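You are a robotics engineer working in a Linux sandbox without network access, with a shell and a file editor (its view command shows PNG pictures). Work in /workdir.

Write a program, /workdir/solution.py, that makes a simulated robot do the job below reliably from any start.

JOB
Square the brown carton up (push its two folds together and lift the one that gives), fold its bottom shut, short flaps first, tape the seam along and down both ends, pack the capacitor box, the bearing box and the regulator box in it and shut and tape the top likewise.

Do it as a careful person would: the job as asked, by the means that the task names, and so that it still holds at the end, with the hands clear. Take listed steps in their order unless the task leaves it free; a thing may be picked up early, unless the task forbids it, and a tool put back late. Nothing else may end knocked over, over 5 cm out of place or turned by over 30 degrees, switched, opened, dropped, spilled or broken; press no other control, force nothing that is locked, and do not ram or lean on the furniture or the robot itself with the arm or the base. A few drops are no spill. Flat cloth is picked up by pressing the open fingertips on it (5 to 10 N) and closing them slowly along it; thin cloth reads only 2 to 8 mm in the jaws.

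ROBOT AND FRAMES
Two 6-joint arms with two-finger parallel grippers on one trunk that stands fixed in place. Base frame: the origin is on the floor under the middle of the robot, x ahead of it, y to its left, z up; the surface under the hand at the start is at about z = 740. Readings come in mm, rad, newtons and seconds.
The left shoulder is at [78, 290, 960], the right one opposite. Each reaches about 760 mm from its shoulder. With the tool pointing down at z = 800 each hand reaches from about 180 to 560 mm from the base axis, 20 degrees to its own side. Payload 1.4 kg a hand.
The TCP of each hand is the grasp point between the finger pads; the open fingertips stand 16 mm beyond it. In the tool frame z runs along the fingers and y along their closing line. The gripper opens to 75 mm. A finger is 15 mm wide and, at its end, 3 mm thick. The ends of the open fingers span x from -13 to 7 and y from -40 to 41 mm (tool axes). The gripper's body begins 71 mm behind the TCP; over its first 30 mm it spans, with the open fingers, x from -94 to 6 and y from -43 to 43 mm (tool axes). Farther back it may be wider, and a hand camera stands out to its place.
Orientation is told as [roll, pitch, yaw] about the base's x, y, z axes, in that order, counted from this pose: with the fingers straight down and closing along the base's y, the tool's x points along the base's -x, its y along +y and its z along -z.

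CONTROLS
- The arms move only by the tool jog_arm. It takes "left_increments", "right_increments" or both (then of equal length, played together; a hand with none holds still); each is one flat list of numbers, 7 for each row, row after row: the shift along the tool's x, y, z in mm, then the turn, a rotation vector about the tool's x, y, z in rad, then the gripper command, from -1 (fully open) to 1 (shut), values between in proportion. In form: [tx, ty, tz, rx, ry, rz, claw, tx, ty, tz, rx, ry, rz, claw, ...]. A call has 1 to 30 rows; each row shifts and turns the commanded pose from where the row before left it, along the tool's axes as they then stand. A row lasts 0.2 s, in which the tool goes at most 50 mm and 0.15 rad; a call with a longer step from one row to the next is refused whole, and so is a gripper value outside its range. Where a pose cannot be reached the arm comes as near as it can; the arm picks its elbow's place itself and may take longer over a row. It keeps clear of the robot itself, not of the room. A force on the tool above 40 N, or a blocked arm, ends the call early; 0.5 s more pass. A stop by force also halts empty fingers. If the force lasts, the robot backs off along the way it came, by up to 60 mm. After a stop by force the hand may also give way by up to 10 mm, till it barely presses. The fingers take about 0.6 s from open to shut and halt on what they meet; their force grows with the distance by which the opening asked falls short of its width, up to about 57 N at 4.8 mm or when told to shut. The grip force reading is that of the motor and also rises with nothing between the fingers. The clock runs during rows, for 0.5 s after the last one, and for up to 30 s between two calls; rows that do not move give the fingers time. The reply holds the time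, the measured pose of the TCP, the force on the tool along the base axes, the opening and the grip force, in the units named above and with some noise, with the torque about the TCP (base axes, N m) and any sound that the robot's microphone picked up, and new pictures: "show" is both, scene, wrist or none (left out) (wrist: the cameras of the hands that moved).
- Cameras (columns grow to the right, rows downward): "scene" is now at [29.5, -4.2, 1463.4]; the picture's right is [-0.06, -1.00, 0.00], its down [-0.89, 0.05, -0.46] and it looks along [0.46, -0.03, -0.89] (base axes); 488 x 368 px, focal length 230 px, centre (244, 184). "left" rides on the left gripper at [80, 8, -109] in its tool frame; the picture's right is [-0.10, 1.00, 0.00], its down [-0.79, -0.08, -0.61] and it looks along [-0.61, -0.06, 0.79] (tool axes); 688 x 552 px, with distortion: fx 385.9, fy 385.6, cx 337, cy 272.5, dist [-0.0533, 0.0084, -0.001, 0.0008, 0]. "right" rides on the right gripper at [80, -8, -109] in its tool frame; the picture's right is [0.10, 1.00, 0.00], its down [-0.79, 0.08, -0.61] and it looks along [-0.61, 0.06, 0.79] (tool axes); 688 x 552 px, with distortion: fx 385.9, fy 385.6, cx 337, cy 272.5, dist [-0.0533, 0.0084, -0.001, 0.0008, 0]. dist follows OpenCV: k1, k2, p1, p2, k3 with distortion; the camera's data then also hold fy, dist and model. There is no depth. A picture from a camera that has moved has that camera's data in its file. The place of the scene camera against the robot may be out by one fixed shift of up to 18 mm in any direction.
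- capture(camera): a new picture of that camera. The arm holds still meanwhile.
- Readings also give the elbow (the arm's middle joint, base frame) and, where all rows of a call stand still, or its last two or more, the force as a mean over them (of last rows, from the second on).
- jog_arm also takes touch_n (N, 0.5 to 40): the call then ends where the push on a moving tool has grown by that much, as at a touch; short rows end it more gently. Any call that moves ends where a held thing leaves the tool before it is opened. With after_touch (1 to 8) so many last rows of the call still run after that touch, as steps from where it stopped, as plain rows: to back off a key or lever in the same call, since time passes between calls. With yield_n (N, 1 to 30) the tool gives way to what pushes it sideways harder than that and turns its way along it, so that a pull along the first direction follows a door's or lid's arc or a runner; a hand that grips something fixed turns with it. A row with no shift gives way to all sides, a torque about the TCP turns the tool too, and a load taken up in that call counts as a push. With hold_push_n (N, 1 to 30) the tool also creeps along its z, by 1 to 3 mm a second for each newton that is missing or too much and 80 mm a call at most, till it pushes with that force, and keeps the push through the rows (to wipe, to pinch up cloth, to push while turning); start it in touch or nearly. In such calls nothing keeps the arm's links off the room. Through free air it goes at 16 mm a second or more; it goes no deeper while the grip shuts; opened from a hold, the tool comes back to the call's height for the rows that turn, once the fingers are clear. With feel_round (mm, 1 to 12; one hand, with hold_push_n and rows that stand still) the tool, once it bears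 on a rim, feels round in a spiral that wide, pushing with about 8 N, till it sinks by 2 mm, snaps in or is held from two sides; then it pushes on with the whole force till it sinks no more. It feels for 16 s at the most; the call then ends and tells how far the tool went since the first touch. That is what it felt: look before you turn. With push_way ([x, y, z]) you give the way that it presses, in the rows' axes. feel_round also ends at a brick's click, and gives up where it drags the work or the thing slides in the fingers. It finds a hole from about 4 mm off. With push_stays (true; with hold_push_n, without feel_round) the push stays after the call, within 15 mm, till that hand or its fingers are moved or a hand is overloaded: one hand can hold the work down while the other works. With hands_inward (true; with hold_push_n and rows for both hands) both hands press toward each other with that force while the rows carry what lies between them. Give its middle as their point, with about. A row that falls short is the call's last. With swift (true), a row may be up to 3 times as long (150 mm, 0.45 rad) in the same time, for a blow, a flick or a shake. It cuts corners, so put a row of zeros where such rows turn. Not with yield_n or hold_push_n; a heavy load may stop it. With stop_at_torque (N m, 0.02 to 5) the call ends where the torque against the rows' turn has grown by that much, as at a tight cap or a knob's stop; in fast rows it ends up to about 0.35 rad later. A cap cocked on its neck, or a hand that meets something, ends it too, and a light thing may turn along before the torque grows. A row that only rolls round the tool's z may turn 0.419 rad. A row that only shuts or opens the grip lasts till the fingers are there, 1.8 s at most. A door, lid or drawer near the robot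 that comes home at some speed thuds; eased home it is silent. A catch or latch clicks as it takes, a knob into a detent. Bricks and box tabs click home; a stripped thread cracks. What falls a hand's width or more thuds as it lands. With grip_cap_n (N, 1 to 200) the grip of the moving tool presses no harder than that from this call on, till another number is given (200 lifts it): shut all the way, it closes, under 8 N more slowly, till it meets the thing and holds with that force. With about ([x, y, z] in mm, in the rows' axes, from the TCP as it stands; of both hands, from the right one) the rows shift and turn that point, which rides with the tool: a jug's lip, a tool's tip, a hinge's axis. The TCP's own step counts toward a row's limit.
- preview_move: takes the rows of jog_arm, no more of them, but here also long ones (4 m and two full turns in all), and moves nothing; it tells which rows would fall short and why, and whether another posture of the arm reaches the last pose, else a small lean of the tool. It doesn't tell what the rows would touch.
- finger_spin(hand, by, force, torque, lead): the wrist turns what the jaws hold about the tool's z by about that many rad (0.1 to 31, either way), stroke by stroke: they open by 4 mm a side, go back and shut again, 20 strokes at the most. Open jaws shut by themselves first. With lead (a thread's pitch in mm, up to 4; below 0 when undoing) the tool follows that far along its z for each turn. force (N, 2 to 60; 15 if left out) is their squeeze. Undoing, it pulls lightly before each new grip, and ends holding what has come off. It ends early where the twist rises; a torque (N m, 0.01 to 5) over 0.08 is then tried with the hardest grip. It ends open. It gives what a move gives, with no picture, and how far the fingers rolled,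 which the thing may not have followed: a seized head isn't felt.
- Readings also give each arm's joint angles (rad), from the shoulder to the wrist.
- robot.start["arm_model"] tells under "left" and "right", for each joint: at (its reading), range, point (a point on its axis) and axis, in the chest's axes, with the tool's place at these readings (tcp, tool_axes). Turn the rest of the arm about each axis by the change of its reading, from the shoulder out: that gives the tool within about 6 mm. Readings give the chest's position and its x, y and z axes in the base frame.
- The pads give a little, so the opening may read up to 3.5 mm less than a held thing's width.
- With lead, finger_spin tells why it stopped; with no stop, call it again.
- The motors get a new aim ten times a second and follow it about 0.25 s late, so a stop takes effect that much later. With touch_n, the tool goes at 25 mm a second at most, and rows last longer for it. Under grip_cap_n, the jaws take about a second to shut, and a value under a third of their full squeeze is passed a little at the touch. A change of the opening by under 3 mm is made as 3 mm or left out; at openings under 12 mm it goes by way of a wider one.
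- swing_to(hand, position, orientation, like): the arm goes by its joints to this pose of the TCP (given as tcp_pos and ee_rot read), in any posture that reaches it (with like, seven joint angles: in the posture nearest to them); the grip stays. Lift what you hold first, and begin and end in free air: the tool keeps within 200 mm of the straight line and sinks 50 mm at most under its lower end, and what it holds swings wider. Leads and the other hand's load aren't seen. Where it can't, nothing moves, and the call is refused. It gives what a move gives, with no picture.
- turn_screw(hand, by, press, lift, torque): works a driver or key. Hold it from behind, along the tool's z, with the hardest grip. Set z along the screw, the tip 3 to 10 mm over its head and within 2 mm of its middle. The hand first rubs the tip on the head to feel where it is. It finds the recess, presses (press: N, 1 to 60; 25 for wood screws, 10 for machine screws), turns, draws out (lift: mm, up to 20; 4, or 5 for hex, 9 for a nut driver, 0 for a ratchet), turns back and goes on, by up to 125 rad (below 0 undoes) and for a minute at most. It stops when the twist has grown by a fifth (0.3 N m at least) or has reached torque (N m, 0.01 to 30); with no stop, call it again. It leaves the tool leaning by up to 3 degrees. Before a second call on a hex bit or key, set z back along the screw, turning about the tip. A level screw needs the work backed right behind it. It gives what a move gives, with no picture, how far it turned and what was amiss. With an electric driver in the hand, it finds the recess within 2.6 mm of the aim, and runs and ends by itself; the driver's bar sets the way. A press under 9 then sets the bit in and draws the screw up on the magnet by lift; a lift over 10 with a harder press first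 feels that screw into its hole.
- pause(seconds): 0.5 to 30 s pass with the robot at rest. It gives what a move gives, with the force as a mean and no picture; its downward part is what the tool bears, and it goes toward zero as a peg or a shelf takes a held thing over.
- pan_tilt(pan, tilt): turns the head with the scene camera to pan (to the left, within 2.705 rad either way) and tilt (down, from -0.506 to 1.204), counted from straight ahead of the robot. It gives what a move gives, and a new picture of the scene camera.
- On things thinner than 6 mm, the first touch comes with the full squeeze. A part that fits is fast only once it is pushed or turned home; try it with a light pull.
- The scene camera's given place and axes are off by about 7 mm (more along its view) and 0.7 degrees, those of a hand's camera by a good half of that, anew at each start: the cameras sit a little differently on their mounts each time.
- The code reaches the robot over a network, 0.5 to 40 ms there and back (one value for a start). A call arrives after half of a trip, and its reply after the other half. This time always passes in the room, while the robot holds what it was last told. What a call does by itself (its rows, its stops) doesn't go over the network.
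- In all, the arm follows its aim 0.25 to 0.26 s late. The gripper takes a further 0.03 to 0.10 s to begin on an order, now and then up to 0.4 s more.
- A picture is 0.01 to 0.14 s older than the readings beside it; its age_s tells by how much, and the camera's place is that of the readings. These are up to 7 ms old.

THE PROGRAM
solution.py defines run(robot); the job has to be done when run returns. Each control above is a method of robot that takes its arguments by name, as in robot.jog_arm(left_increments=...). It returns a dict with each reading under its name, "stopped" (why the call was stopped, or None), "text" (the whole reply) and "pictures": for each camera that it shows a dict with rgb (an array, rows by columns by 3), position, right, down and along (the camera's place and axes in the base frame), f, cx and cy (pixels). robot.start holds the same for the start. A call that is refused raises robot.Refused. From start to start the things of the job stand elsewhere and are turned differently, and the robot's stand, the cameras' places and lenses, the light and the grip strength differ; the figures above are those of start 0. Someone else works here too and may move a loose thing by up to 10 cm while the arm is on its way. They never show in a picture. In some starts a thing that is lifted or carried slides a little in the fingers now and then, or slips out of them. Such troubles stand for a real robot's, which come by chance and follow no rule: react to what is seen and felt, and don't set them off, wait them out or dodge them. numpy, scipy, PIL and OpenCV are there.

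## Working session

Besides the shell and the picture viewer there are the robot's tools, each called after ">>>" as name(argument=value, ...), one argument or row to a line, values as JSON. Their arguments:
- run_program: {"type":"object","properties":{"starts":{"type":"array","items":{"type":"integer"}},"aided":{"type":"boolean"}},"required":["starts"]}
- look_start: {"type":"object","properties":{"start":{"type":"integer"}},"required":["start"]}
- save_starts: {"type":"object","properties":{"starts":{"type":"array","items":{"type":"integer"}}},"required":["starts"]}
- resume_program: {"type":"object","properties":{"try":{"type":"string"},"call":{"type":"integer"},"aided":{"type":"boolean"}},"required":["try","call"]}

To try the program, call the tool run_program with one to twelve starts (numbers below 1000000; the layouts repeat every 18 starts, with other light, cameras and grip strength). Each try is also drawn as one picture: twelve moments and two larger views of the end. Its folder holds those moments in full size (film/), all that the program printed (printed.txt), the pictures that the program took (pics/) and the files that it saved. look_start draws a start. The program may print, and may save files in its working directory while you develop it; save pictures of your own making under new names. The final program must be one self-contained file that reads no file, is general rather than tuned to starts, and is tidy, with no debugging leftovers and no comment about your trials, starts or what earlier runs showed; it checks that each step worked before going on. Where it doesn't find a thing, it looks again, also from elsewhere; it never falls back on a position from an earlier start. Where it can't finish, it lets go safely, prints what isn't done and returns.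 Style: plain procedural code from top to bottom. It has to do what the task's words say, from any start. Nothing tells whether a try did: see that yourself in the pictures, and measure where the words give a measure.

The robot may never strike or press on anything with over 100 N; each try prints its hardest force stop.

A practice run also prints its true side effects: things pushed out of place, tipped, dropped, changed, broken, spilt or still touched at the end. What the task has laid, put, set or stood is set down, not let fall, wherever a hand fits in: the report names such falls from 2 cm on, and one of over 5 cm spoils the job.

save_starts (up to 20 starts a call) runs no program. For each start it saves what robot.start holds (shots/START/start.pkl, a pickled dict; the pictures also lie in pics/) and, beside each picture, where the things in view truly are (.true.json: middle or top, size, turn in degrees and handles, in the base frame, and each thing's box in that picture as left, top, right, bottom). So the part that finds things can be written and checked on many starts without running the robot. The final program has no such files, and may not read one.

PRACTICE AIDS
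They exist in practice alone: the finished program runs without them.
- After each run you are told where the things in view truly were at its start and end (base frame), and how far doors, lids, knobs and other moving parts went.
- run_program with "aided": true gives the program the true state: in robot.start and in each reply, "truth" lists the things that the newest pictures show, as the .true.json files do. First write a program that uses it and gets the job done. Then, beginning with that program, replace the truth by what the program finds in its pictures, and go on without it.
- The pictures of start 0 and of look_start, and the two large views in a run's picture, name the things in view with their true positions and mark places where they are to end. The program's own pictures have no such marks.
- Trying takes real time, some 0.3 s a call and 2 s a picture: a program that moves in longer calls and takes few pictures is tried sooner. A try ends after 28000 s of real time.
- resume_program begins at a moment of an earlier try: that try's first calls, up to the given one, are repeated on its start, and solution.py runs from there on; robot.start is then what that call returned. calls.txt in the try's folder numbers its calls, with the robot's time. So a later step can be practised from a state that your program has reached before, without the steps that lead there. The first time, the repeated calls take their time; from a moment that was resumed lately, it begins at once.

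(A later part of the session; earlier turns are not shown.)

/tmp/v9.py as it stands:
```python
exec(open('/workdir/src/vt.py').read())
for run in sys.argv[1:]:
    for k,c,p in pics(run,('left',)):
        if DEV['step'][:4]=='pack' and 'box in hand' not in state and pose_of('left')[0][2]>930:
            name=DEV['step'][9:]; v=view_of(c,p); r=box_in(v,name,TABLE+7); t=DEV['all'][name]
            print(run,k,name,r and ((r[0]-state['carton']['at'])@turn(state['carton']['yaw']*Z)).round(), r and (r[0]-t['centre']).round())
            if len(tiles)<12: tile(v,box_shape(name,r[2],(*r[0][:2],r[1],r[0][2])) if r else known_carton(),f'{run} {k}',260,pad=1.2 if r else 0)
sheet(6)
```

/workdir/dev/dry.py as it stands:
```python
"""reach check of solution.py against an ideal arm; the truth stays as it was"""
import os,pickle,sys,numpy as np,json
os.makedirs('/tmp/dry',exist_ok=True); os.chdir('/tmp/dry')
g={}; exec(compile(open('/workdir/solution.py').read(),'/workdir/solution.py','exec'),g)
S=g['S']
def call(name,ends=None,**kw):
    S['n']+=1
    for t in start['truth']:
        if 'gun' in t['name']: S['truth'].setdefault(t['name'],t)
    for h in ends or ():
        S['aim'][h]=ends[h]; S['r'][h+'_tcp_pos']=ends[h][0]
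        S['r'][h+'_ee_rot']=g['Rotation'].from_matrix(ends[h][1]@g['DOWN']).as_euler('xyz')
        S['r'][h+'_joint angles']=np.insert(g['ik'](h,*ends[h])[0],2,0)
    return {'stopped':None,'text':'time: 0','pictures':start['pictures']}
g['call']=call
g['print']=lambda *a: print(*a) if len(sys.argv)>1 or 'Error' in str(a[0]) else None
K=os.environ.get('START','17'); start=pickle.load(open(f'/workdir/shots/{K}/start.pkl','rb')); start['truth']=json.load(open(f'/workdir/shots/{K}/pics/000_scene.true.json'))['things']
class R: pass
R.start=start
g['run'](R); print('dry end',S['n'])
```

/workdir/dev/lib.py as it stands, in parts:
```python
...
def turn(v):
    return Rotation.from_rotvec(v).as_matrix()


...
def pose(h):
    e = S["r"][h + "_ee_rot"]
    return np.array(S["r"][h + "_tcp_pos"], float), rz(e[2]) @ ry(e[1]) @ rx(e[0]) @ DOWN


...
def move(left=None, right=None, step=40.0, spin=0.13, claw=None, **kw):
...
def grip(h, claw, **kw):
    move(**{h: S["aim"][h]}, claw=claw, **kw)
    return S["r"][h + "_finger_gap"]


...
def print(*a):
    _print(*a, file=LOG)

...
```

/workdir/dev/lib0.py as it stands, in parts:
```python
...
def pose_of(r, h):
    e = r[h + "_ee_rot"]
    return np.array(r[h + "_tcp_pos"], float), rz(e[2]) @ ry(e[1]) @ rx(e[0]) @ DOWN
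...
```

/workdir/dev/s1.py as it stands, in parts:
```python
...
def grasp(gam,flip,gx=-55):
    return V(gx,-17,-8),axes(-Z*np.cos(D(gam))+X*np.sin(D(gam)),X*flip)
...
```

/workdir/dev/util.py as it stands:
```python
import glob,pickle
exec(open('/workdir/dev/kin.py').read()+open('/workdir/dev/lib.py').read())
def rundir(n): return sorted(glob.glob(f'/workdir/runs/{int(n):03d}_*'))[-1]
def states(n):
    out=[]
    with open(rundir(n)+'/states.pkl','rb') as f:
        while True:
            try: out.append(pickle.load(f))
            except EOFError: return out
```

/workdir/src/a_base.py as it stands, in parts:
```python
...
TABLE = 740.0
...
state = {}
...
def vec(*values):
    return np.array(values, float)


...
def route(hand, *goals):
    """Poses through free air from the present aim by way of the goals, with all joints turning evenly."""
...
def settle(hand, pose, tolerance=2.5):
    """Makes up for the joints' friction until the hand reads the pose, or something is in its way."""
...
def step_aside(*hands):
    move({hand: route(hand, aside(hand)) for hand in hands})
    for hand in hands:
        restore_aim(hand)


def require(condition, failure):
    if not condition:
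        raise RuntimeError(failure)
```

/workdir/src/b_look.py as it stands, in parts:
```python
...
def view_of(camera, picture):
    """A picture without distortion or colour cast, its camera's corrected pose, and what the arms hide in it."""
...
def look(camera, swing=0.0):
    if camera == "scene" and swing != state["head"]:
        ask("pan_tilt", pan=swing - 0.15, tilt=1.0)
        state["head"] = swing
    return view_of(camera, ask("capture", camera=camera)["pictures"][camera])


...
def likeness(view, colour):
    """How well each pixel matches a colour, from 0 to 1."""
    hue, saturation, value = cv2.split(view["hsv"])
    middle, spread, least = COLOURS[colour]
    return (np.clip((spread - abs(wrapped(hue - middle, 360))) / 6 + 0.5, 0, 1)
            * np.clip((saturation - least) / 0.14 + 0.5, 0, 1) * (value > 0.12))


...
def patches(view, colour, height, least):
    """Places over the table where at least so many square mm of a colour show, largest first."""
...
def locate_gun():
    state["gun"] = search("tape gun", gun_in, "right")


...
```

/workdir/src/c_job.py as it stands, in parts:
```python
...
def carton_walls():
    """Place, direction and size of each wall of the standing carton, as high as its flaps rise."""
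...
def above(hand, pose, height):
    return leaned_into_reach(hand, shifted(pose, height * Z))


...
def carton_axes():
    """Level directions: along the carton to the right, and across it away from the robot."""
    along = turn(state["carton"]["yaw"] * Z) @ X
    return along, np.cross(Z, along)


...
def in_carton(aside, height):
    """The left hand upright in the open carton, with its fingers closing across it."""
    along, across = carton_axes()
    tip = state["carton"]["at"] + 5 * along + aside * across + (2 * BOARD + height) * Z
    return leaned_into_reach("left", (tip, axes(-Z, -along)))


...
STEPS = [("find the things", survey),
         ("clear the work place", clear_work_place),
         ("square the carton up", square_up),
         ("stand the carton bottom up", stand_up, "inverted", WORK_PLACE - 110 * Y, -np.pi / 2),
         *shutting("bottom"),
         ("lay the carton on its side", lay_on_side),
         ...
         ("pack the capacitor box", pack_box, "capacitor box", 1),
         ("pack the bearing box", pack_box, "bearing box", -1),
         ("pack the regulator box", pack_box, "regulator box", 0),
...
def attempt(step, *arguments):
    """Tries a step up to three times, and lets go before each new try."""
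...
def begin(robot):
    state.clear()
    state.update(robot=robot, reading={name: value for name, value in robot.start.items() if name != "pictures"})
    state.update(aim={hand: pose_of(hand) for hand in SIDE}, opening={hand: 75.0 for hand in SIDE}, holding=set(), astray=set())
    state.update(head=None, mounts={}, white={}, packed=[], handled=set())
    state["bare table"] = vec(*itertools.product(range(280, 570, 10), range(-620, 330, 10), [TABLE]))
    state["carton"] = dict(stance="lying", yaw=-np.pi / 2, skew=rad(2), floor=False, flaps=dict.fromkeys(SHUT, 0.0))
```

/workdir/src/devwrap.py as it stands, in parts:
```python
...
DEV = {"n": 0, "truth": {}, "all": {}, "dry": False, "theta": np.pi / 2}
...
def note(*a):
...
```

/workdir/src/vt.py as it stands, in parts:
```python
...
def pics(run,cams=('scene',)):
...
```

View /workdir/pics/s.png

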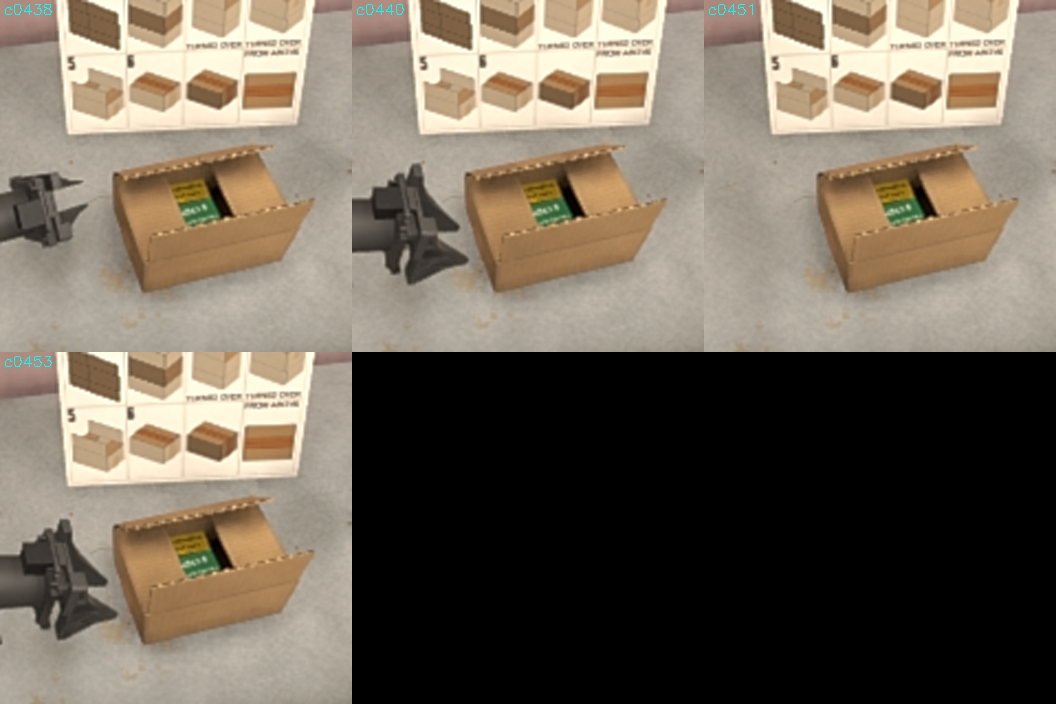

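```bash
cd /workdir/src; sed -i "s/'box in hand' not in state/not state['holding']/" /tmp/v9.py; python3 /tmp/v9.py 89.54 89.62 89.63 89.64 89.66; grep -h " down \[" ../runs/08[5-9]*/log.txt | awk '{print $5}' | tr -d ']' | sort -n | tr '\n' ' '
```

```text
  v capacitor box 335 f386 [13. -9. -5.] (75, 36, 36)
89.54 335 capacitor box [ 7. 58.  7.] [ 13.  -9. -17.]
89.54 362 bearing box [ -2. -42.   7.] [  8.  -0. -11.]
89.54 383 regulator box [-3.  7.  7.] [  8.  -3. -21.]
  v capacitor box 334 f386 [-2. 21.  1.] (75, 36, 36)
89.62 334 capacitor box [-2. 45.  7.] [ -2.  21. -17.]
  v bearing box 361 unseen
89.62 361 bearing box None None
  v regulator box 382 f386 [-2. 22.  2.] (70, 50, 45)
89.62 382 regulator box [-8.  0.  7.] [ -2.  22. -21.]
89.63 287 capacitor box [ 4. 58.  7.] [  7.  -6. -17.]
  v bearing box 315 unseen
89.63 315 bearing box None None
89.63 379 regulator box [-0. 10.  7.] [  6.  -2. -21.]
  v capacitor box 290 f386 [-18.  -5.   3.] (75, 36, 36)
89.64 290 capacitor box [ 7. 36.  7.] [-18.  -5. -18.]
  v bearing box 317 unseen
89.64 317 bearing box None None
  v regulator box 337 f386 [-19.  -5.   3.] (70, 50, 45)
89.64 337 regulator box [ 9. -9.  7.] [-19.  -5. -23.]
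  v capacitor box 325 f386 [-12.  16.   3.] (75, 36, 36)
89.66 325 capacitor box [-5. 38.  7.] [-12.  16. -17.]
  v bearing box 351 unseen
89.66 351 bearing box None None
  v regulator box 371 f386 [-11.  13.   4.] (70, 50, 45)
89.66 371 regulator box [-2. -7.  7.] [-11.  13. -21.]
-9.1 -8.9 -8.5 -8.5 -7.6 -7.2 -6.8 -6. -6. -5.7 -5.7 -5.5 -5.3 -5.2 -5.2 -5.1 -5. -5. -4.9 -4.5 -3.8 -3.6 -3.4 -3. -3. -2.9 -2.8 -2.7 -2.7 -2.6 -2.5 -2.4 -2.4 -2.4 -2.4 -2.2 -2. -1.9 -1.8 -1.8 -1.8 -1.7 -1.7 -1.7 -1.6 -1.6 -1.6 -1.6 -1.5 -1.5 -1.5 -1.3 -1.3 -1.3 -1.3 -1.2 -1.2 -1.1 -1. -1. -1. -1. -0.8 -0.8 -0.7 -0.4 -0.3 -0.1 -0.1 -0. 0.6 1.1 1.4 1.4 1.8 1.9 2.6 3.4 3.6 3.6 4.6 16.1 
```

View /workdir/pics/s.png

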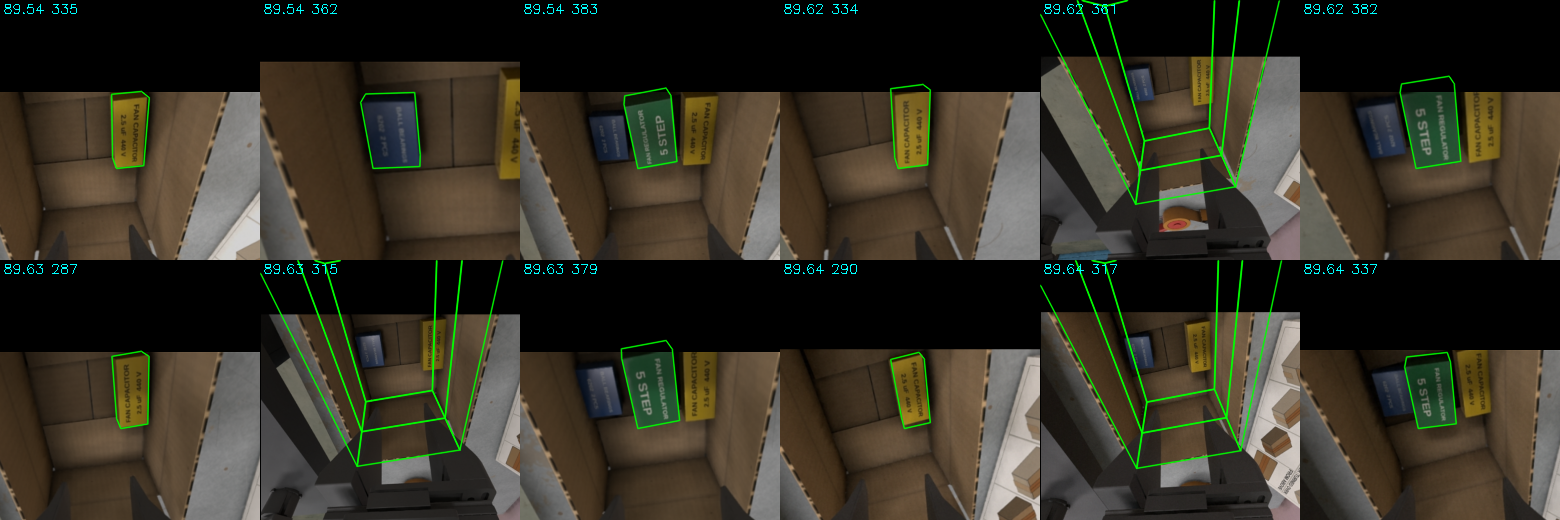

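```bash
cd /workdir/src; cat > /tmp/v9.py <<'E'
exec(open('/workdir/src/vt.py').read())
DEV['dry']=True
for run in sys.argv[1:]:
    for k,c,p in pics(run,('left',)):
        if DEV['step']=='pack the bearing box' and not state['holding'] and pose_of('left')[0][2]>930:
            name=DEV['step'][9:]; v=view_of(c,p); t=DEV['all'][name]
            h,s,val=cv2.split(v['hsv']); m=(abs(h-218)<40)&(s>.15); m[300:]=0
            m=cv2.morphologyEx(m.astype(np.uint8),cv2.MORPH_OPEN,np.ones((7,7)))>0
            print(run,k,m.sum(),[np.percentile(x[m],(10,50,90)).round(2).tolist() for x in (h.astype(float),s.astype(float),val.astype(float))],(likeness(v,name)>.5).sum(),[[((q-state['carton']['at'])@turn(state['carton']['yaw']*Z)).round() for q in patches(v,name,TABLE+35,a)] for a in (200,500)])
E
python3 /tmp/v9.py 89.54 89.62 89.63 89.64 89.66;  grep -h " down \[" ../runs/08[5-9]*/log.txt | sed 's/.*down \[[^ ]* [^ ]* \([^]]*\)\].*/\1/' | sort -n | tr '\n' ' '
```

```text
89.54 362 4930 [[217.56, 220.0, 222.97], [0.26, 0.41, 0.55], [0.17, 0.44, 0.62]] 14246 [[array([ -4., -41.,  35.])], [array([ -4., -41.,  35.])]]
89.62 361 5092 [[217.35, 220.73, 224.83], [0.2, 0.39, 0.59], [0.14, 0.53, 0.7]] 12053 [[array([ -8., -54.,  35.])], [array([ -8., -54.,  35.])]]
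89.63 315 3927 [[218.39, 222.4, 228.5], [0.18, 0.34, 0.53], [0.13, 0.44, 0.65]] 4994 [[array([  4., -41.,  35.])], [array([  4., -41.,  35.])]]
89.64 317 4674 [[217.58, 220.12, 222.92], [0.23, 0.35, 0.51], [0.18, 0.49, 0.68]] 4287 [[array([  3., -57.,  35.])], [array([  3., -57.,  35.])]]
89.66 351 3839 [[217.0, 221.22, 225.94], [0.18, 0.35, 0.62], [0.16, 0.52, 0.78]] 2955 [[array([  3., -59.,  35.])], [array([  3., -59.,  35.])]]
-9.1  7.5 -8.9  8.6 -8.5  5.9 -8.5  6.  -7.6  8.1 -7.2  5.4 -6.8  7.2 -6.   3.6 -6.   8.  -5.7  7.5 -5.7  7.8 -5.5 22.6 -5.3  6.3 -5.2  3.3 -5.2  4.8 -5.1  5.2 -5.   5.  -5.   5.5 -4.9 17.2 -4.5  3.3 -3.8 16.9 -3.6  7.9 -3.4  2.3 -3.   3.5 -3.   3.9 -2.9  2.9 -2.8  4.  -2.7  3.7 -2.7 16.8 -2.6  3.7 -2.5  1.2 -2.4  1.3 -2.4  2.4 -2.4  3.8 -2.4  7.4 -2.2  3.  -2.  12.5 -1.9  6.3  -1.8  2.  -1.8  4.4 -1.8  6.1  -1.7  3.  -1.7  6.4 -1.7 11.9  -1.6 -0.2 -1.6  3.6 -1.6  3.7 -1.6  4.2 -1.5  1.6 -1.5  1.6 -1.5  4.7 -1.3  1.  -1.3  2.9 -1.3  3.7 -1.3 16.5 -1.2  1.8 -1.2  1.9 -1.1  3.1 -1.   1.3 -1.   3.2 -1.   4.  -1.   4.2  -0.8  0.6 -0.8  2.4 -0.7  4.   -0.4 23.6 -0.3  0.7 -0.1  0.3 -0.1  2.1 -0.1  2.6 -0.   1.5 0.4 16.1  0.6 1.1 1.4 1.6  1.4  1.8  1.9 3.4   3.6 3.6  4.6 
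```

```bash
cd /workdir/src; ./sub b_look.py <<'E'
    return (vec(*numbers[:2], floor), numbers[2], size) if share > 0.45 else None
===>
    note("share", name, share) if share < 0.5 else None
    return (vec(*numbers[:2], floor), numbers[2], size) if share > 0.25 else None
E
./sub c_job.py <<'E'
def draw_nearer(name):
===>
def clear_above(pose, height):
    """The left hand's pose raised by a height, or over the flaps where it is in or next to the standing carton."""
    at_carton = carton_walls() and np.linalg.norm((pose[0] - state["carton"]["at"])[:2]) < 200
    return above("left", pose, 215 if at_carton else height)


def draw_nearer(name):
=====
    move({"left": route("left", above("left", grasp[0], 100), above("left", grasp[0], 55))}, opening=75)
===>
    move({"left": route("left", clear_above(grasp[0], 100)) + [above("left", grasp[0], 55)]}, opening=75)
=====
    move({"left": [above("left", pose_of("left"), 80)]})
===>
    move({"left": [clear_above(pose_of("left"), 80)]})
=====
    return pose_of("left")[0][2] < in_carton(aside, level + 16)[0][2]
===>
    return pose_of("left")[0][2] < in_carton(aside, level + 19)[0][2]
=====
    move({"left": [in_carton(0, 70), in_carton(0, 130), over]}, step=25)
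    look("left")
    step_aside("left")
===>
    move({"left": [in_carton(0, 70), in_carton(0, 130), over]}, step=25)
    seen = patches(look("left"), name, TABLE + level, 300)
    step_aside("left")
    require(any(abs(vec(*carton_axes()) @ (place - state["carton"]["at"])).max() < 85 for place in seen),
            f"the {name} is not in the carton")
=====
def tip_gun():
===>
def tip_gun(lower):
=====
                            for reach, height in ((-70, 150), (-60, 28), (-28, 30), (35, 62), (0, 150)))
===>
                            for reach, height in ((-70, 150), (-60, 28 - lower), (-28, 30 - lower), (42, 62 - lower), (0, 150)))
=====
    for _ in range(9):
        locate_gun()
===>
    for lower in (3, 16, 9) * 3:
        locate_gun()
=====
            tip_gun()
===>
            tip_gun(lower)
E
cat > /tmp/bdrop.py <<'E'
_cc=confirm_carton; DROPPED=set()
def confirm_carton():
    _cc()
    if DEV['step'][:4]=='pack' and DEV['step'] not in DROPPED:
        DROPPED.add(DEV['step']); grip('left',75,grip_cap_n=200); grip('left',0); note('forced drop'); raise RuntimeError('forced')
E
EXTRA=/tmp/bdrop.py NODRY=1 ./mk 3 089.63 260; grep -c . ../runs/089_start63/calls.txt; grep -n "" ../runs/089_start63/calls.txt | sed -n 258,264p | cut -c1-150
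```

```text
554
258:258 417.3 s jog_arm
259:259 421.6 s jog_arm
260:260 421.7 s capture
261:261 421.8 s capture
262:262 422.1 s capture
263:263 424.4 s jog_arm
264:264 424.4 s capture
```

>>> resume_program(
  try="089_start63",
  call=260,
  aided=true,
)

```text
start 63: the program ran to its end; ended at 559 s after 116 calls; force stops 0; side effects: pk bearings is still touched; pk bearings was dropped, not set down; bearing box was let fall 18 cm into its place; picture: runs/092_start63/film.png
truly, at the start (base frame, mm): brown carton middle [476.0, -199.0, 742.0], turned -76.0 degrees; capacitor box middle [268.0, -6.0, 758.0], turned -163.0 degrees; brown carton inside top [433.0, -210.0, 818.0], turned -76.0 degrees; bearing box middle [277.0, -84.0, 754.0], turned -130.0 degrees; regulator box middle [531.0, 12.0, 762.0], turned -88.0 degrees; brown carton left bottom flap middle [385.0, -186.0, 748.0], turned to 0.0 degrees (shut 90.0, open 0.0); brown carton front bottom flap middle [390.0, -221.0, 742.0], turned to 0.0 degrees (shut 90.0, open 0.0); brown carton back bottom flap middle [428.0, -366.0, 751.0], turned to 0.0 degrees (shut 90.0, open 0.0); brown carton left wall middle [467.0, -165.0, 748.0], turned to 2.0 degrees (shut 90.0, open 0.0); brown carton back wall middle [514.0, -344.0, 751.0], turned to 178.0 degrees (shut 90.0, open 0.0); brown carton left top flap middle [550.0, -144.0, 748.0], turned to 0.0 degrees (shut 90.0, open 0.0); brown carton front top flap middle [562.0, -177.0, 742.0], turned to 0.0 degrees (shut 90.0, open 0.0); brown carton back top flap middle [600.0, -322.0, 751.0], turned to 0.0 degrees (shut 90.0, open 0.0)
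truly, at the end (base frame, mm): brown carton middle [498.0, 66.0, 792.0], turned -69.0 degrees; capacitor box middle [461.0, 54.0, 771.0], turned 108.0 degrees; brown carton inside top [426.0, 38.0, 748.0], turned -69.0 degrees; bearing box middle [419.0, 33.0, 758.0], turned -74.0 degrees; regulator box middle [281.0, 278.0, 762.0], turned -43.0 degrees; brown carton front bottom flap middle [462.0, 52.0, 742.0], turned to 90.0 degrees (shut 90.0, open 0.0); brown carton back bottom flap middle [391.0, 23.0, 742.0], turned to 90.0 degrees (shut 90.0, open 0.0); brown carton right bottom flap middle [453.0, -32.0, 745.0], turned to 89.7 degrees (shut 90.0, open 0.0); brown carton back wall middle [355.0, 9.0, 792.0], turned to 90.6 degrees (shut 90.0, open 0.0); brown carton left bottom flap middle [400.0, 106.0, 745.0], turned to 89.7 degrees (shut 90.0, open 0.0); brown carton right wall middle [467.0, -67.0, 792.0], turned to 89.4 degrees (shut 90.0, open 0.0); brown carton front top flap middle [499.0, 66.0, 881.0], turned to -1.4 degrees (shut 90.0, open 0.0); brown carton back top flap middle [354.0, 9.0, 881.0], turned to -1.4 degrees (shut 90.0, open 0.0); brown carton right top flap middle [467.0, -68.0, 877.0], turned to -1.1 degrees (shut 90.0, open 0.0); brown carton left top flap middle [386.0, 142.0, 877.0], turned to 0.3 degrees (shut 90.0, open 0.0); red tape gun middle [371.0, -549.0, 769.0], turned 28.0 degrees
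truly, parts that move: brown carton left bottom flap turns from 90 (shut) to 0 (open) degrees: 0 at the start, 0 to 172 on the way, 89.7 at the end; brown carton front bottom flap turns from 90 (shut) to 0 (open) degrees: 0 at the start, -6.7 to 90.4 on the way, 90 at the end; brown carton back bottom flap turns from 90 (shut) to 0 (open) degrees: 0 at the start, -4 to 90.4 on the way, 90 at the end; brown carton left wall turns from 90 (shut) to 0 (open) degrees: 2 at the start, 2 to 135 on the way, 89.4 at the end; brown carton back wall turns from 90 (shut) to 0 (open) degrees: 178 at the start, 45 to 178 on the way, 90.6 at the end; brown carton left top flap turns from 90 (shut) to 0 (open) degrees: 0 at the start, -0.1 to 0.3 on the way, 0.3 at the end; brown carton front top flap turns from 90 (shut) to 0 (open) degrees: 0 at the start, -4.7 to 9.8 on the way, -1.4 at the end; brown carton back top flap turns from 90 (shut) to 0 (open) degrees: 0 at the start, -2 to 5.1 on the way, -1.4 at the end
```

```bash
cd /workdir; ./l 092 | cut -c1-190
```

```text
#### 092_start63
 260 == pack the capacitor box t=422 real=0 | w=89 bl=94 [355 -10 792] yaw -89
 267 held capacitor box [0 1 0]
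 ## 271 ['heard: thud']
 272 forced drop | w=89 [355 -10 792] yaw -89 cap [0 -27 0] -1/0
 272 !! forced | w=89 [355 -10 792] yaw -89 cap [0 -27 0] -1/0
 282 share capacitor box 0.46 | w=89 [355 -10 792] yaw -89 cap [0 -27 0] -1/0
 v capacitor box 282 f373 [15 -1 18] (75, 36, 36)
 ## 287 ['the left forearm leant on something, up to 4 N']
 ## 288 ['the left forearm leant on something, up to 4 N']
 288 held capacitor box [10 1 1]
 293 offset carton left [9 0 1] [-0 -6 3] 0.64 [366 -12]
 298 down [1.1 -1.8 2.1] | w=89 [366 -12 792] yaw -86 cap [-9 -17 -15] -2/2
 305 spread | w=89 [367 -13 792] yaw -85 cap [-7 -28 -49] 0/3
 309 == pack the bearing box t=483 real=43 | w=89 [367 -13 793] yaw -85 cap [-7 -28 -50] 0/3
 317 held bearing box [0 0 0]
 322 forced drop | w=89 [368 -12 792] yaw -85 cap [-7 -28 -48] 0/3 bea [1 -34 0] -18/0
 322 !! forced | w=89 [368 -12 792] yaw -85 cap [-7 -28 -48] 0/3 bea [1 -34 0] -18/0
 332 share bearing box -0.04 | w=89 [368 -12 793] yaw -85 cap [-7 -28 -49] 0/3 bea [1 -35 -0] -18/0
 v bearing box 332 unseen
 333 share bearing box -0.04 | w=89 [368 -12 793] yaw -85 cap [-7 -28 -49] 0/3 bea [1 -35 -0] -18/0
 v bearing box 333 unseen
 335 share bearing box 0.02 | w=89 [368 -12 793] yaw -85 cap [-7 -28 -49] 0/3 bea [1 -35 -0] -18/0
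 v bearing box 335 unseen
 337 share bearing box -0.04 | w=89 [368 -12 793] yaw -85 cap [-7 -28 -49] 0/3 bea [1 -35 -0] -18/0
 v bearing box 337 unseen
 339 share bearing box -0.24 | w=89 [368 -12 793] yaw -85 cap [-7 -28 -49] 0/3 bea [1 -35 -0] -18/0
 v bearing box 339 unseen
 341 share bearing box 0 | w=89 [368 -12 792] yaw -85 cap [-7 -28 -48] 0/3 bea [1 -34 0] -18/0
 v bearing box 341 unseen
 349 !! the bearing box was missed | w=89 [368 -12 792] yaw -85 cap [-5 -25 -43] 0/15 bea [0 -34 2] -15/0
 359 share bearing box 0 | w=89 [427 37 792] yaw -69 cap [-5 -29 -48] -1/3 bea [1 -34 2] -15/0
 v bearing box 359 unseen
 360 share bearing box 0 | w=89 [427 37 792] yaw -69 cap [-5 -29 -48] -1/3 bea [1 -34 2] -15/0
 v bearing box 360 unseen
 362 share bearing box 0 | w=89 [427 37 792] yaw -69 cap [-5 -29 -48] -1/3 bea [1 -34 2] -15/0
 v bearing box 362 unseen
 364 share bearing box 0 | w=89 [427 37 792] yaw -69 cap [-5 -29 -48] -1/3 bea [1 -34 2] -15/0
 v bearing box 364 unseen
 366 share bearing box 0 | w=89 [427 37 792] yaw -69 cap [-5 -29 -48] -1/3 bea [1 -34 2] -15/0
 v bearing box 366 unseen
 368 share bearing box 0 | w=89 [428 37 792] yaw -69 cap [-5 -29 -48] -1/3 bea [1 -34 2] -15/0
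 v bearing box 368 unseen
 v bearing box 370 f386 [6 2 -3] (50, 28, 40)
 376 !! the bearing box was missed | w=89 [426 37 792] yaw -69 cap [-3 -21 -37] -3/43 bea [1 -34 9] -5/0
require:319 < take_hold:297 < take_box:750 < pack_box:1483 < attempt:1564 RuntimeError('the bearing box was missed')
 376 failed | w=89 [426 37 792] yaw -69 cap [-3 -21 -37] -3/43 bea [1 -34 9] -5/0
```

```bash
cd /workdir/src; ./sub c_job.py <<'E'
def clear_above(pose, height):
...
def draw_nearer(name):
===>
def at_carton(place, distance):
    return state["carton"]["stance"] != "lying" and np.linalg.norm((place - state["carton"]["at"])[:2]) < distance


def clear_above(hand, pose, height):
    """The pose raised by a height, or over the flaps where it is in or next to the standing carton."""
    return above(hand, pose, max(height, TABLE + 230 - pose[0][2]) if at_carton(pose[0], 200) else height)


def draw_nearer(name):
=====
route("left", clear_above(grasp[0], 100))
===>
route("left", clear_above("left", grasp[0], 100))
=====
    move({"left": [clear_above(pose_of("left"), 80)]})
===>
    move({"left": [clear_above("left", pose_of("left"), 80)]})
=====
    move({"left": route("left", above("left", pose, 45)) + [pose]}, step=25, opening=span + 25)
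===>
    move({"left": route("left", above("left", pose, 45))}, step=25, opening=span + (12 if at_carton(pose[0], 90) else 25))
    settle("left", above("left", pose, 45), 3)
    move({"left": [pose]}, step=25)
=====
    require(any(abs(vec(*carton_axes()) @ (place - state["carton"]["at"])).max() < 85 for place in seen),
            f"the {name} is not in the carton")
===>
    require(any(at_carton(place, 90) for place in seen), f"the {name} is not in the carton")
=====
        move({hand: [above(hand, back if
===>
        move({hand: [clear_above(hand, back if
E
./sub c_job.py <<'E'
    move({"left": route("left", above("left", pose, 45))}, step=25, opening=span + (12 if at_carton(pose[0], 90) else 25))
    settle("left", above("left", pose, 45), 3)
    move({"left": [pose]}, step=25)
===>
    spare = 12 if at_carton(pose[0], 90) else 25
    move({"left": route("left", above("left", pose, 45)) + [pose]}, step=25, opening=span + spare)
E
./mk | tail -30; cp -r ../src ../dev/src_092
```

```text
likeness:377 < patches:450 < pack_box:1507 < attempt:1567 KeyError('hsv')
clear the work place/lyi {'leaf': (7, 4, 'left')}
square the carton up/lyi {'table': (-13, 30, 'left')}
stand the carton bottom up/lyi {'pole': (-2, 33, 'right')}
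fold the near long flap of the bottom/inv {'pole': (23, 132, 'left')}
tape the bottom/inv {'reach': (1, 193, 'right[ 0.3  0.2  3.  -1.5  1.6 -0.9]'), 'pole': (-17, 187, 'right'), 'arms': (-4, 190, '(50, 48)')}
lay the tape gun down after the bottom/inv {'guncarton': (31, 212, 'right')}
stand the carton upright/lyi {'pole': (15, 227, 'right')}
dry end 251 calls 452 s 
```

```bash
cd /workdir/src; cat dry.py | cut -c1-260
```

```text
"""kinematic dry run of solution.py: reach margins, gaps between arms, to the pole, table, leaflet and the carton"""
import os,pickle,sys,json,numpy as np
os.makedirs('/tmp/dry',exist_ok=True); os.chdir('/tmp/dry')
exec(compile(open('/workdir/solution.py').read(),'/workdir/solution.py','exec'))
DEV['dry']=True
def look(*a): return {'place':vec(30,0,1463)}
def calibrate_head_camera(v): pass
def find_table(v): state['table']=np.float32([[(260,-700)],[(710,-700)],[(710,340)],[(260,340)]])
def carton_in(v,*s,**k): return dict(skew=np.pi/2)
def look_at_carton(*s):
    c=state['carton']
    if 'at' not in c: c.update(true_state(DEV['all']))
    fr=sys._getframe(1); L=fr.f_locals
    if fr.f_code.co_name=='square_up' and 'along' in L: c['skew']=rad(62)
    if fr.f_code.co_name=='stand_up' and 'along' in L: c.update(stance=L['stance'],at=L['goal'],yaw=L['yaw'])
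    if fr.f_code.co_name=='slide_carton' and 'at' in L: c.update(L['site'])

def confirm_carton(): pass
def box_in(v,n,*a): return state['boxes'].get(n)
def locate_boxes():
    if 'boxes' not in state: state['boxes']={n:(vec(*DEV['all'][n]['centre'][:2],TABLE),rad(DEV['all'][n]['yaw']),BOXES[n]) for n in BOXES}
def locate_gun(): state.setdefault('gun',(vec(450,-600,769),turn(rad(8)*Z)))
def gun_offset(): return 0*Z
_shift=shift_gun
def shift_gun(p,y): _shift(p,y); state['gun']=p,turn(y*Z)
def displacement(*a): return 0*Z,np.eye(3),1
def tape_shown(): return 1
def feel_far_wall(): return 0
def sight_roller(): pass
K=os.environ.get('START','17'); start=pickle.load(open(f'/workdir/shots/{K}/start.pkl','rb')); start['truth']=json.load(open(f'/workdir/shots/{K}/pics/000_scene.true.json'))['things']
DEV['all']['red tape gun']={'centre':[450,-600,769],'yaw':8}
worst={}; clock={}
def low(k,v,info=''):
    w=worst.setdefault(DEV['step']+'/'+state.get('carton',{}).get('stance','')[:3],{})
    if v<w.get(k,(1e9,))[0]: w[k]=(v,DEV['n']+1,info)
def require(c,m): pass
_gap=gap_of
class Any(float):
    def __sub__(s,o): return 0.
def gap_of(h): return Any(45.)
class R:
    start=start; t=0; Refused=KeyError
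    def jog_arm(s,**kw):
        P={h:state['aim'][h] for h in SIDE}; out={}
        rows={h:np.reshape(kw[h+'_increments'],(-1,7)) for h in SIDE if h+'_increments' in kw}
        n=len(next(iter(rows.values()))); s.t+=.2*n+.5; clock[DEV['step']]=clock.get(DEV['step'],0)+.2*n+.5
        for i in range(n):
            A={}
            for h in SIDE:
                if h in rows:
                    r=rows[h][i]; assert np.linalg.norm(r[:3])<=50 and np.linalg.norm(r[3:6])<=.15 and abs(r[6])<=1,r
                    p,Q=P[h]; Q2=Q@turn(r[3:6]); P[h]=(p-Q@TIP+Q@r[:3]+Q2@TIP,Q2)
                q,m=solve_arm(h,P[h]); low('reach',m*100,h+str(q.round(1))); A[h]=a=arm_spheres(h,q,state['opening'][h])
                low('pole',20+min(clearance(a[10:],vec(0,0,870),0,(316,820,23)),clearance(a[10:],vec(0,0,870),0,(70,70,600))),h)
                b=a[:-72]; low('table',(b[:,2]-b[:,3]-740).min(),h)
                d=(573+(a[:,2]-740)*.364-a[:,0])*.94-a[:,3]; d=np.maximum(np.maximum(d,a[:,2]-a[:,3]-1005),a[:,1]-a[:,3]-120)
                if K=='17': low('leaf',d.min(),h)
                c=state.get('carton',{})
                if h=='right' and 'gun in hand' in state:
                    G=P[h][1]@GUN_GRASP[1].T; o=P[h][0]-G@GUN_GRASP[0]
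                    g=np.array([(33+30*np.cos(t),7.5+30*np.sin(t),z,25) for t in np.arange(8)*np.pi/4 for z in(-8,8)]+[(x,y,z,12) for x,y in((141.5,-50.5),(125,-24),(105,-35)) for z in(-18,18)]+[(x,-17,0,16) for x in(-140,-110,-80)])
                    g=np.c_[o+g[:,:3]@G.T,g[:,3]]
                    d=(573+(g[:,2]-740)*.364-g[:,0])*.94-g[:,3]; d=np.maximum(np.maximum(d,g[:,2]-g[:,3]-1005),-400-g[:,1]-g[:,3]); low('leaf',d.min(),'gun')
                    if DEV['step'][:4]!='tape':
                        low('guncarton',clearance(np.r_[g,a],c['at'],c['yaw'],(227,157,rim_height()-740+77*np.cos(rad(min(c['flaps'].values()))))),h)
                if c.get('stance') in('inverted','upright') and os.environ.get('CARTON'):
                    low('carton',clearance(b,c['at'],c['yaw'],(227,157,rim_height()-740+77*np.cos(rad(min(c['flaps'].values()))))),h)
            a,b=A['left'],A['right']; d=np.linalg.norm(a[:,None,:3]-b[None,:,:3],axis=2)-a[:,None,3]-b[None,:,3]
            low('arms',d.min(),str(tuple(map(int,np.unravel_index(d.argmin(),d.shape)))))
        for h in SIDE:
            out[h+'_tcp_pos']=P[h][0]-P[h][1]@TIP; out[h+'_ee_rot']=Rotation.from_matrix(P[h][1]@DOWN).as_euler('xyz')
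        return dict(out,stopped=None,text='time: 0\nheard: rip',time=s.t)
    def capture(s,**kw): return dict(stopped=None,text='',pictures=start['pictures'])
    pan_tilt=pause=capture
r=R(); run(r)
lim=dict(guncarton=35,reach=5,pole=35,table=12,leaf=25,arms=35,carton=10)
for k,w in worst.items():
    bad={a:(round(v[0]),)+v[1:] for a,v in w.items() if v[0]<lim[a]}
    if bad: print(k,bad)
print('dry end',DEV['n'],'calls',round(r.t),'s', {k:round(v) for k,v in clock.items()} if len(sys.argv)>1 else '')
```

```bash
cd /workdir/src; sed -i 's/^def sight_roller(): pass/def sight_roller(): pass\ndef patches(*a): return []/' dry.py
cat > d_run.py <<'E'


def give_up():
    """Leaves the hands empty and clear, and the tape gun where it was found."""
    try:
        attempt(let_go)
        if "right" in state["holding"]:
            attempt(rest_gun)
        if "gun home" in state:
            attempt(return_gun)
    except RuntimeError as trouble:
        print(f"Not everything could be put away: {trouble}.")


def run(robot):
    begin(robot)
    for done, (_, step, *arguments) in enumerate(STEPS):
        try:
            attempt(step, *arguments)
        except RuntimeError as trouble:
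            print(f"Stopped because {trouble}. Not done: {'; '.join(name for name, *_ in STEPS[done:])}.")
            give_up()
            return
    print("The carton is packed, shut and taped.")
E
cat > mkfinal <<'E'
#!/bin/bash
cd /workdir/src
cat a_base.py b_look.py c_job.py d_run.py | grep -v '^ *note(' | sed 's/except RuntimeError as trouble:  # noted/except RuntimeError:/' > ../solution.py
python3 -m pyflakes ../solution.py 2>/dev/null; python3 -c "import ast;ast.parse(open('/workdir/solution.py').read())"; grep -n "note(\|truth\|DEV" ../solution.py; wc ../solution.py
E
chmod +x mkfinal
./sub c_job.py <<'E'
        except RuntimeError as trouble:
            note("!!", trouble)
===>
        except RuntimeError as trouble:  # noted
            note("!!", trouble)
E
./mkfinal; ./mk | tail -30
```

```text
 1588  9713 73849 ../solution.py
clear the work place/lyi {'leaf': (7, 4, 'left')}
square the carton up/lyi {'table': (-13, 30, 'left')}
stand the carton bottom up/lyi {'pole': (-2, 33, 'right')}
fold the near long flap of the bottom/inv {'pole': (23, 132, 'left')}
tape the bottom/inv {'reach': (1, 193, 'right[ 0.3  0.2  3.  -1.5  1.6 -0.9]'), 'pole': (-17, 187, 'right'), 'arms': (-4, 190, '(50, 48)')}
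lay the tape gun down after the bottom/inv {'guncarton': (31, 212, 'right')}
stand the carton upright/lyi {'pole': (15, 227, 'right')}
fold the far long flap of the top/upr {'table': (12, 344, 'left')}
fold the near long flap of the top/upr {'pole': (34, 373, 'left')}
tape the top/upr {'reach': (1, 435, 'right[ 0.1  0.5  2.8 -1.5  1.4 -0.8]'), 'pole': (-18, 412, 'right'), 'table': (-57, 426, 'right'), 'leaf': (-3, 438, 'gun'), 'arms': (6, 422, '(33, 49)')}
slide the carton back after the top/upr {'leaf': (24, 459, 'right')}
dry end 467 calls 832 s 
```

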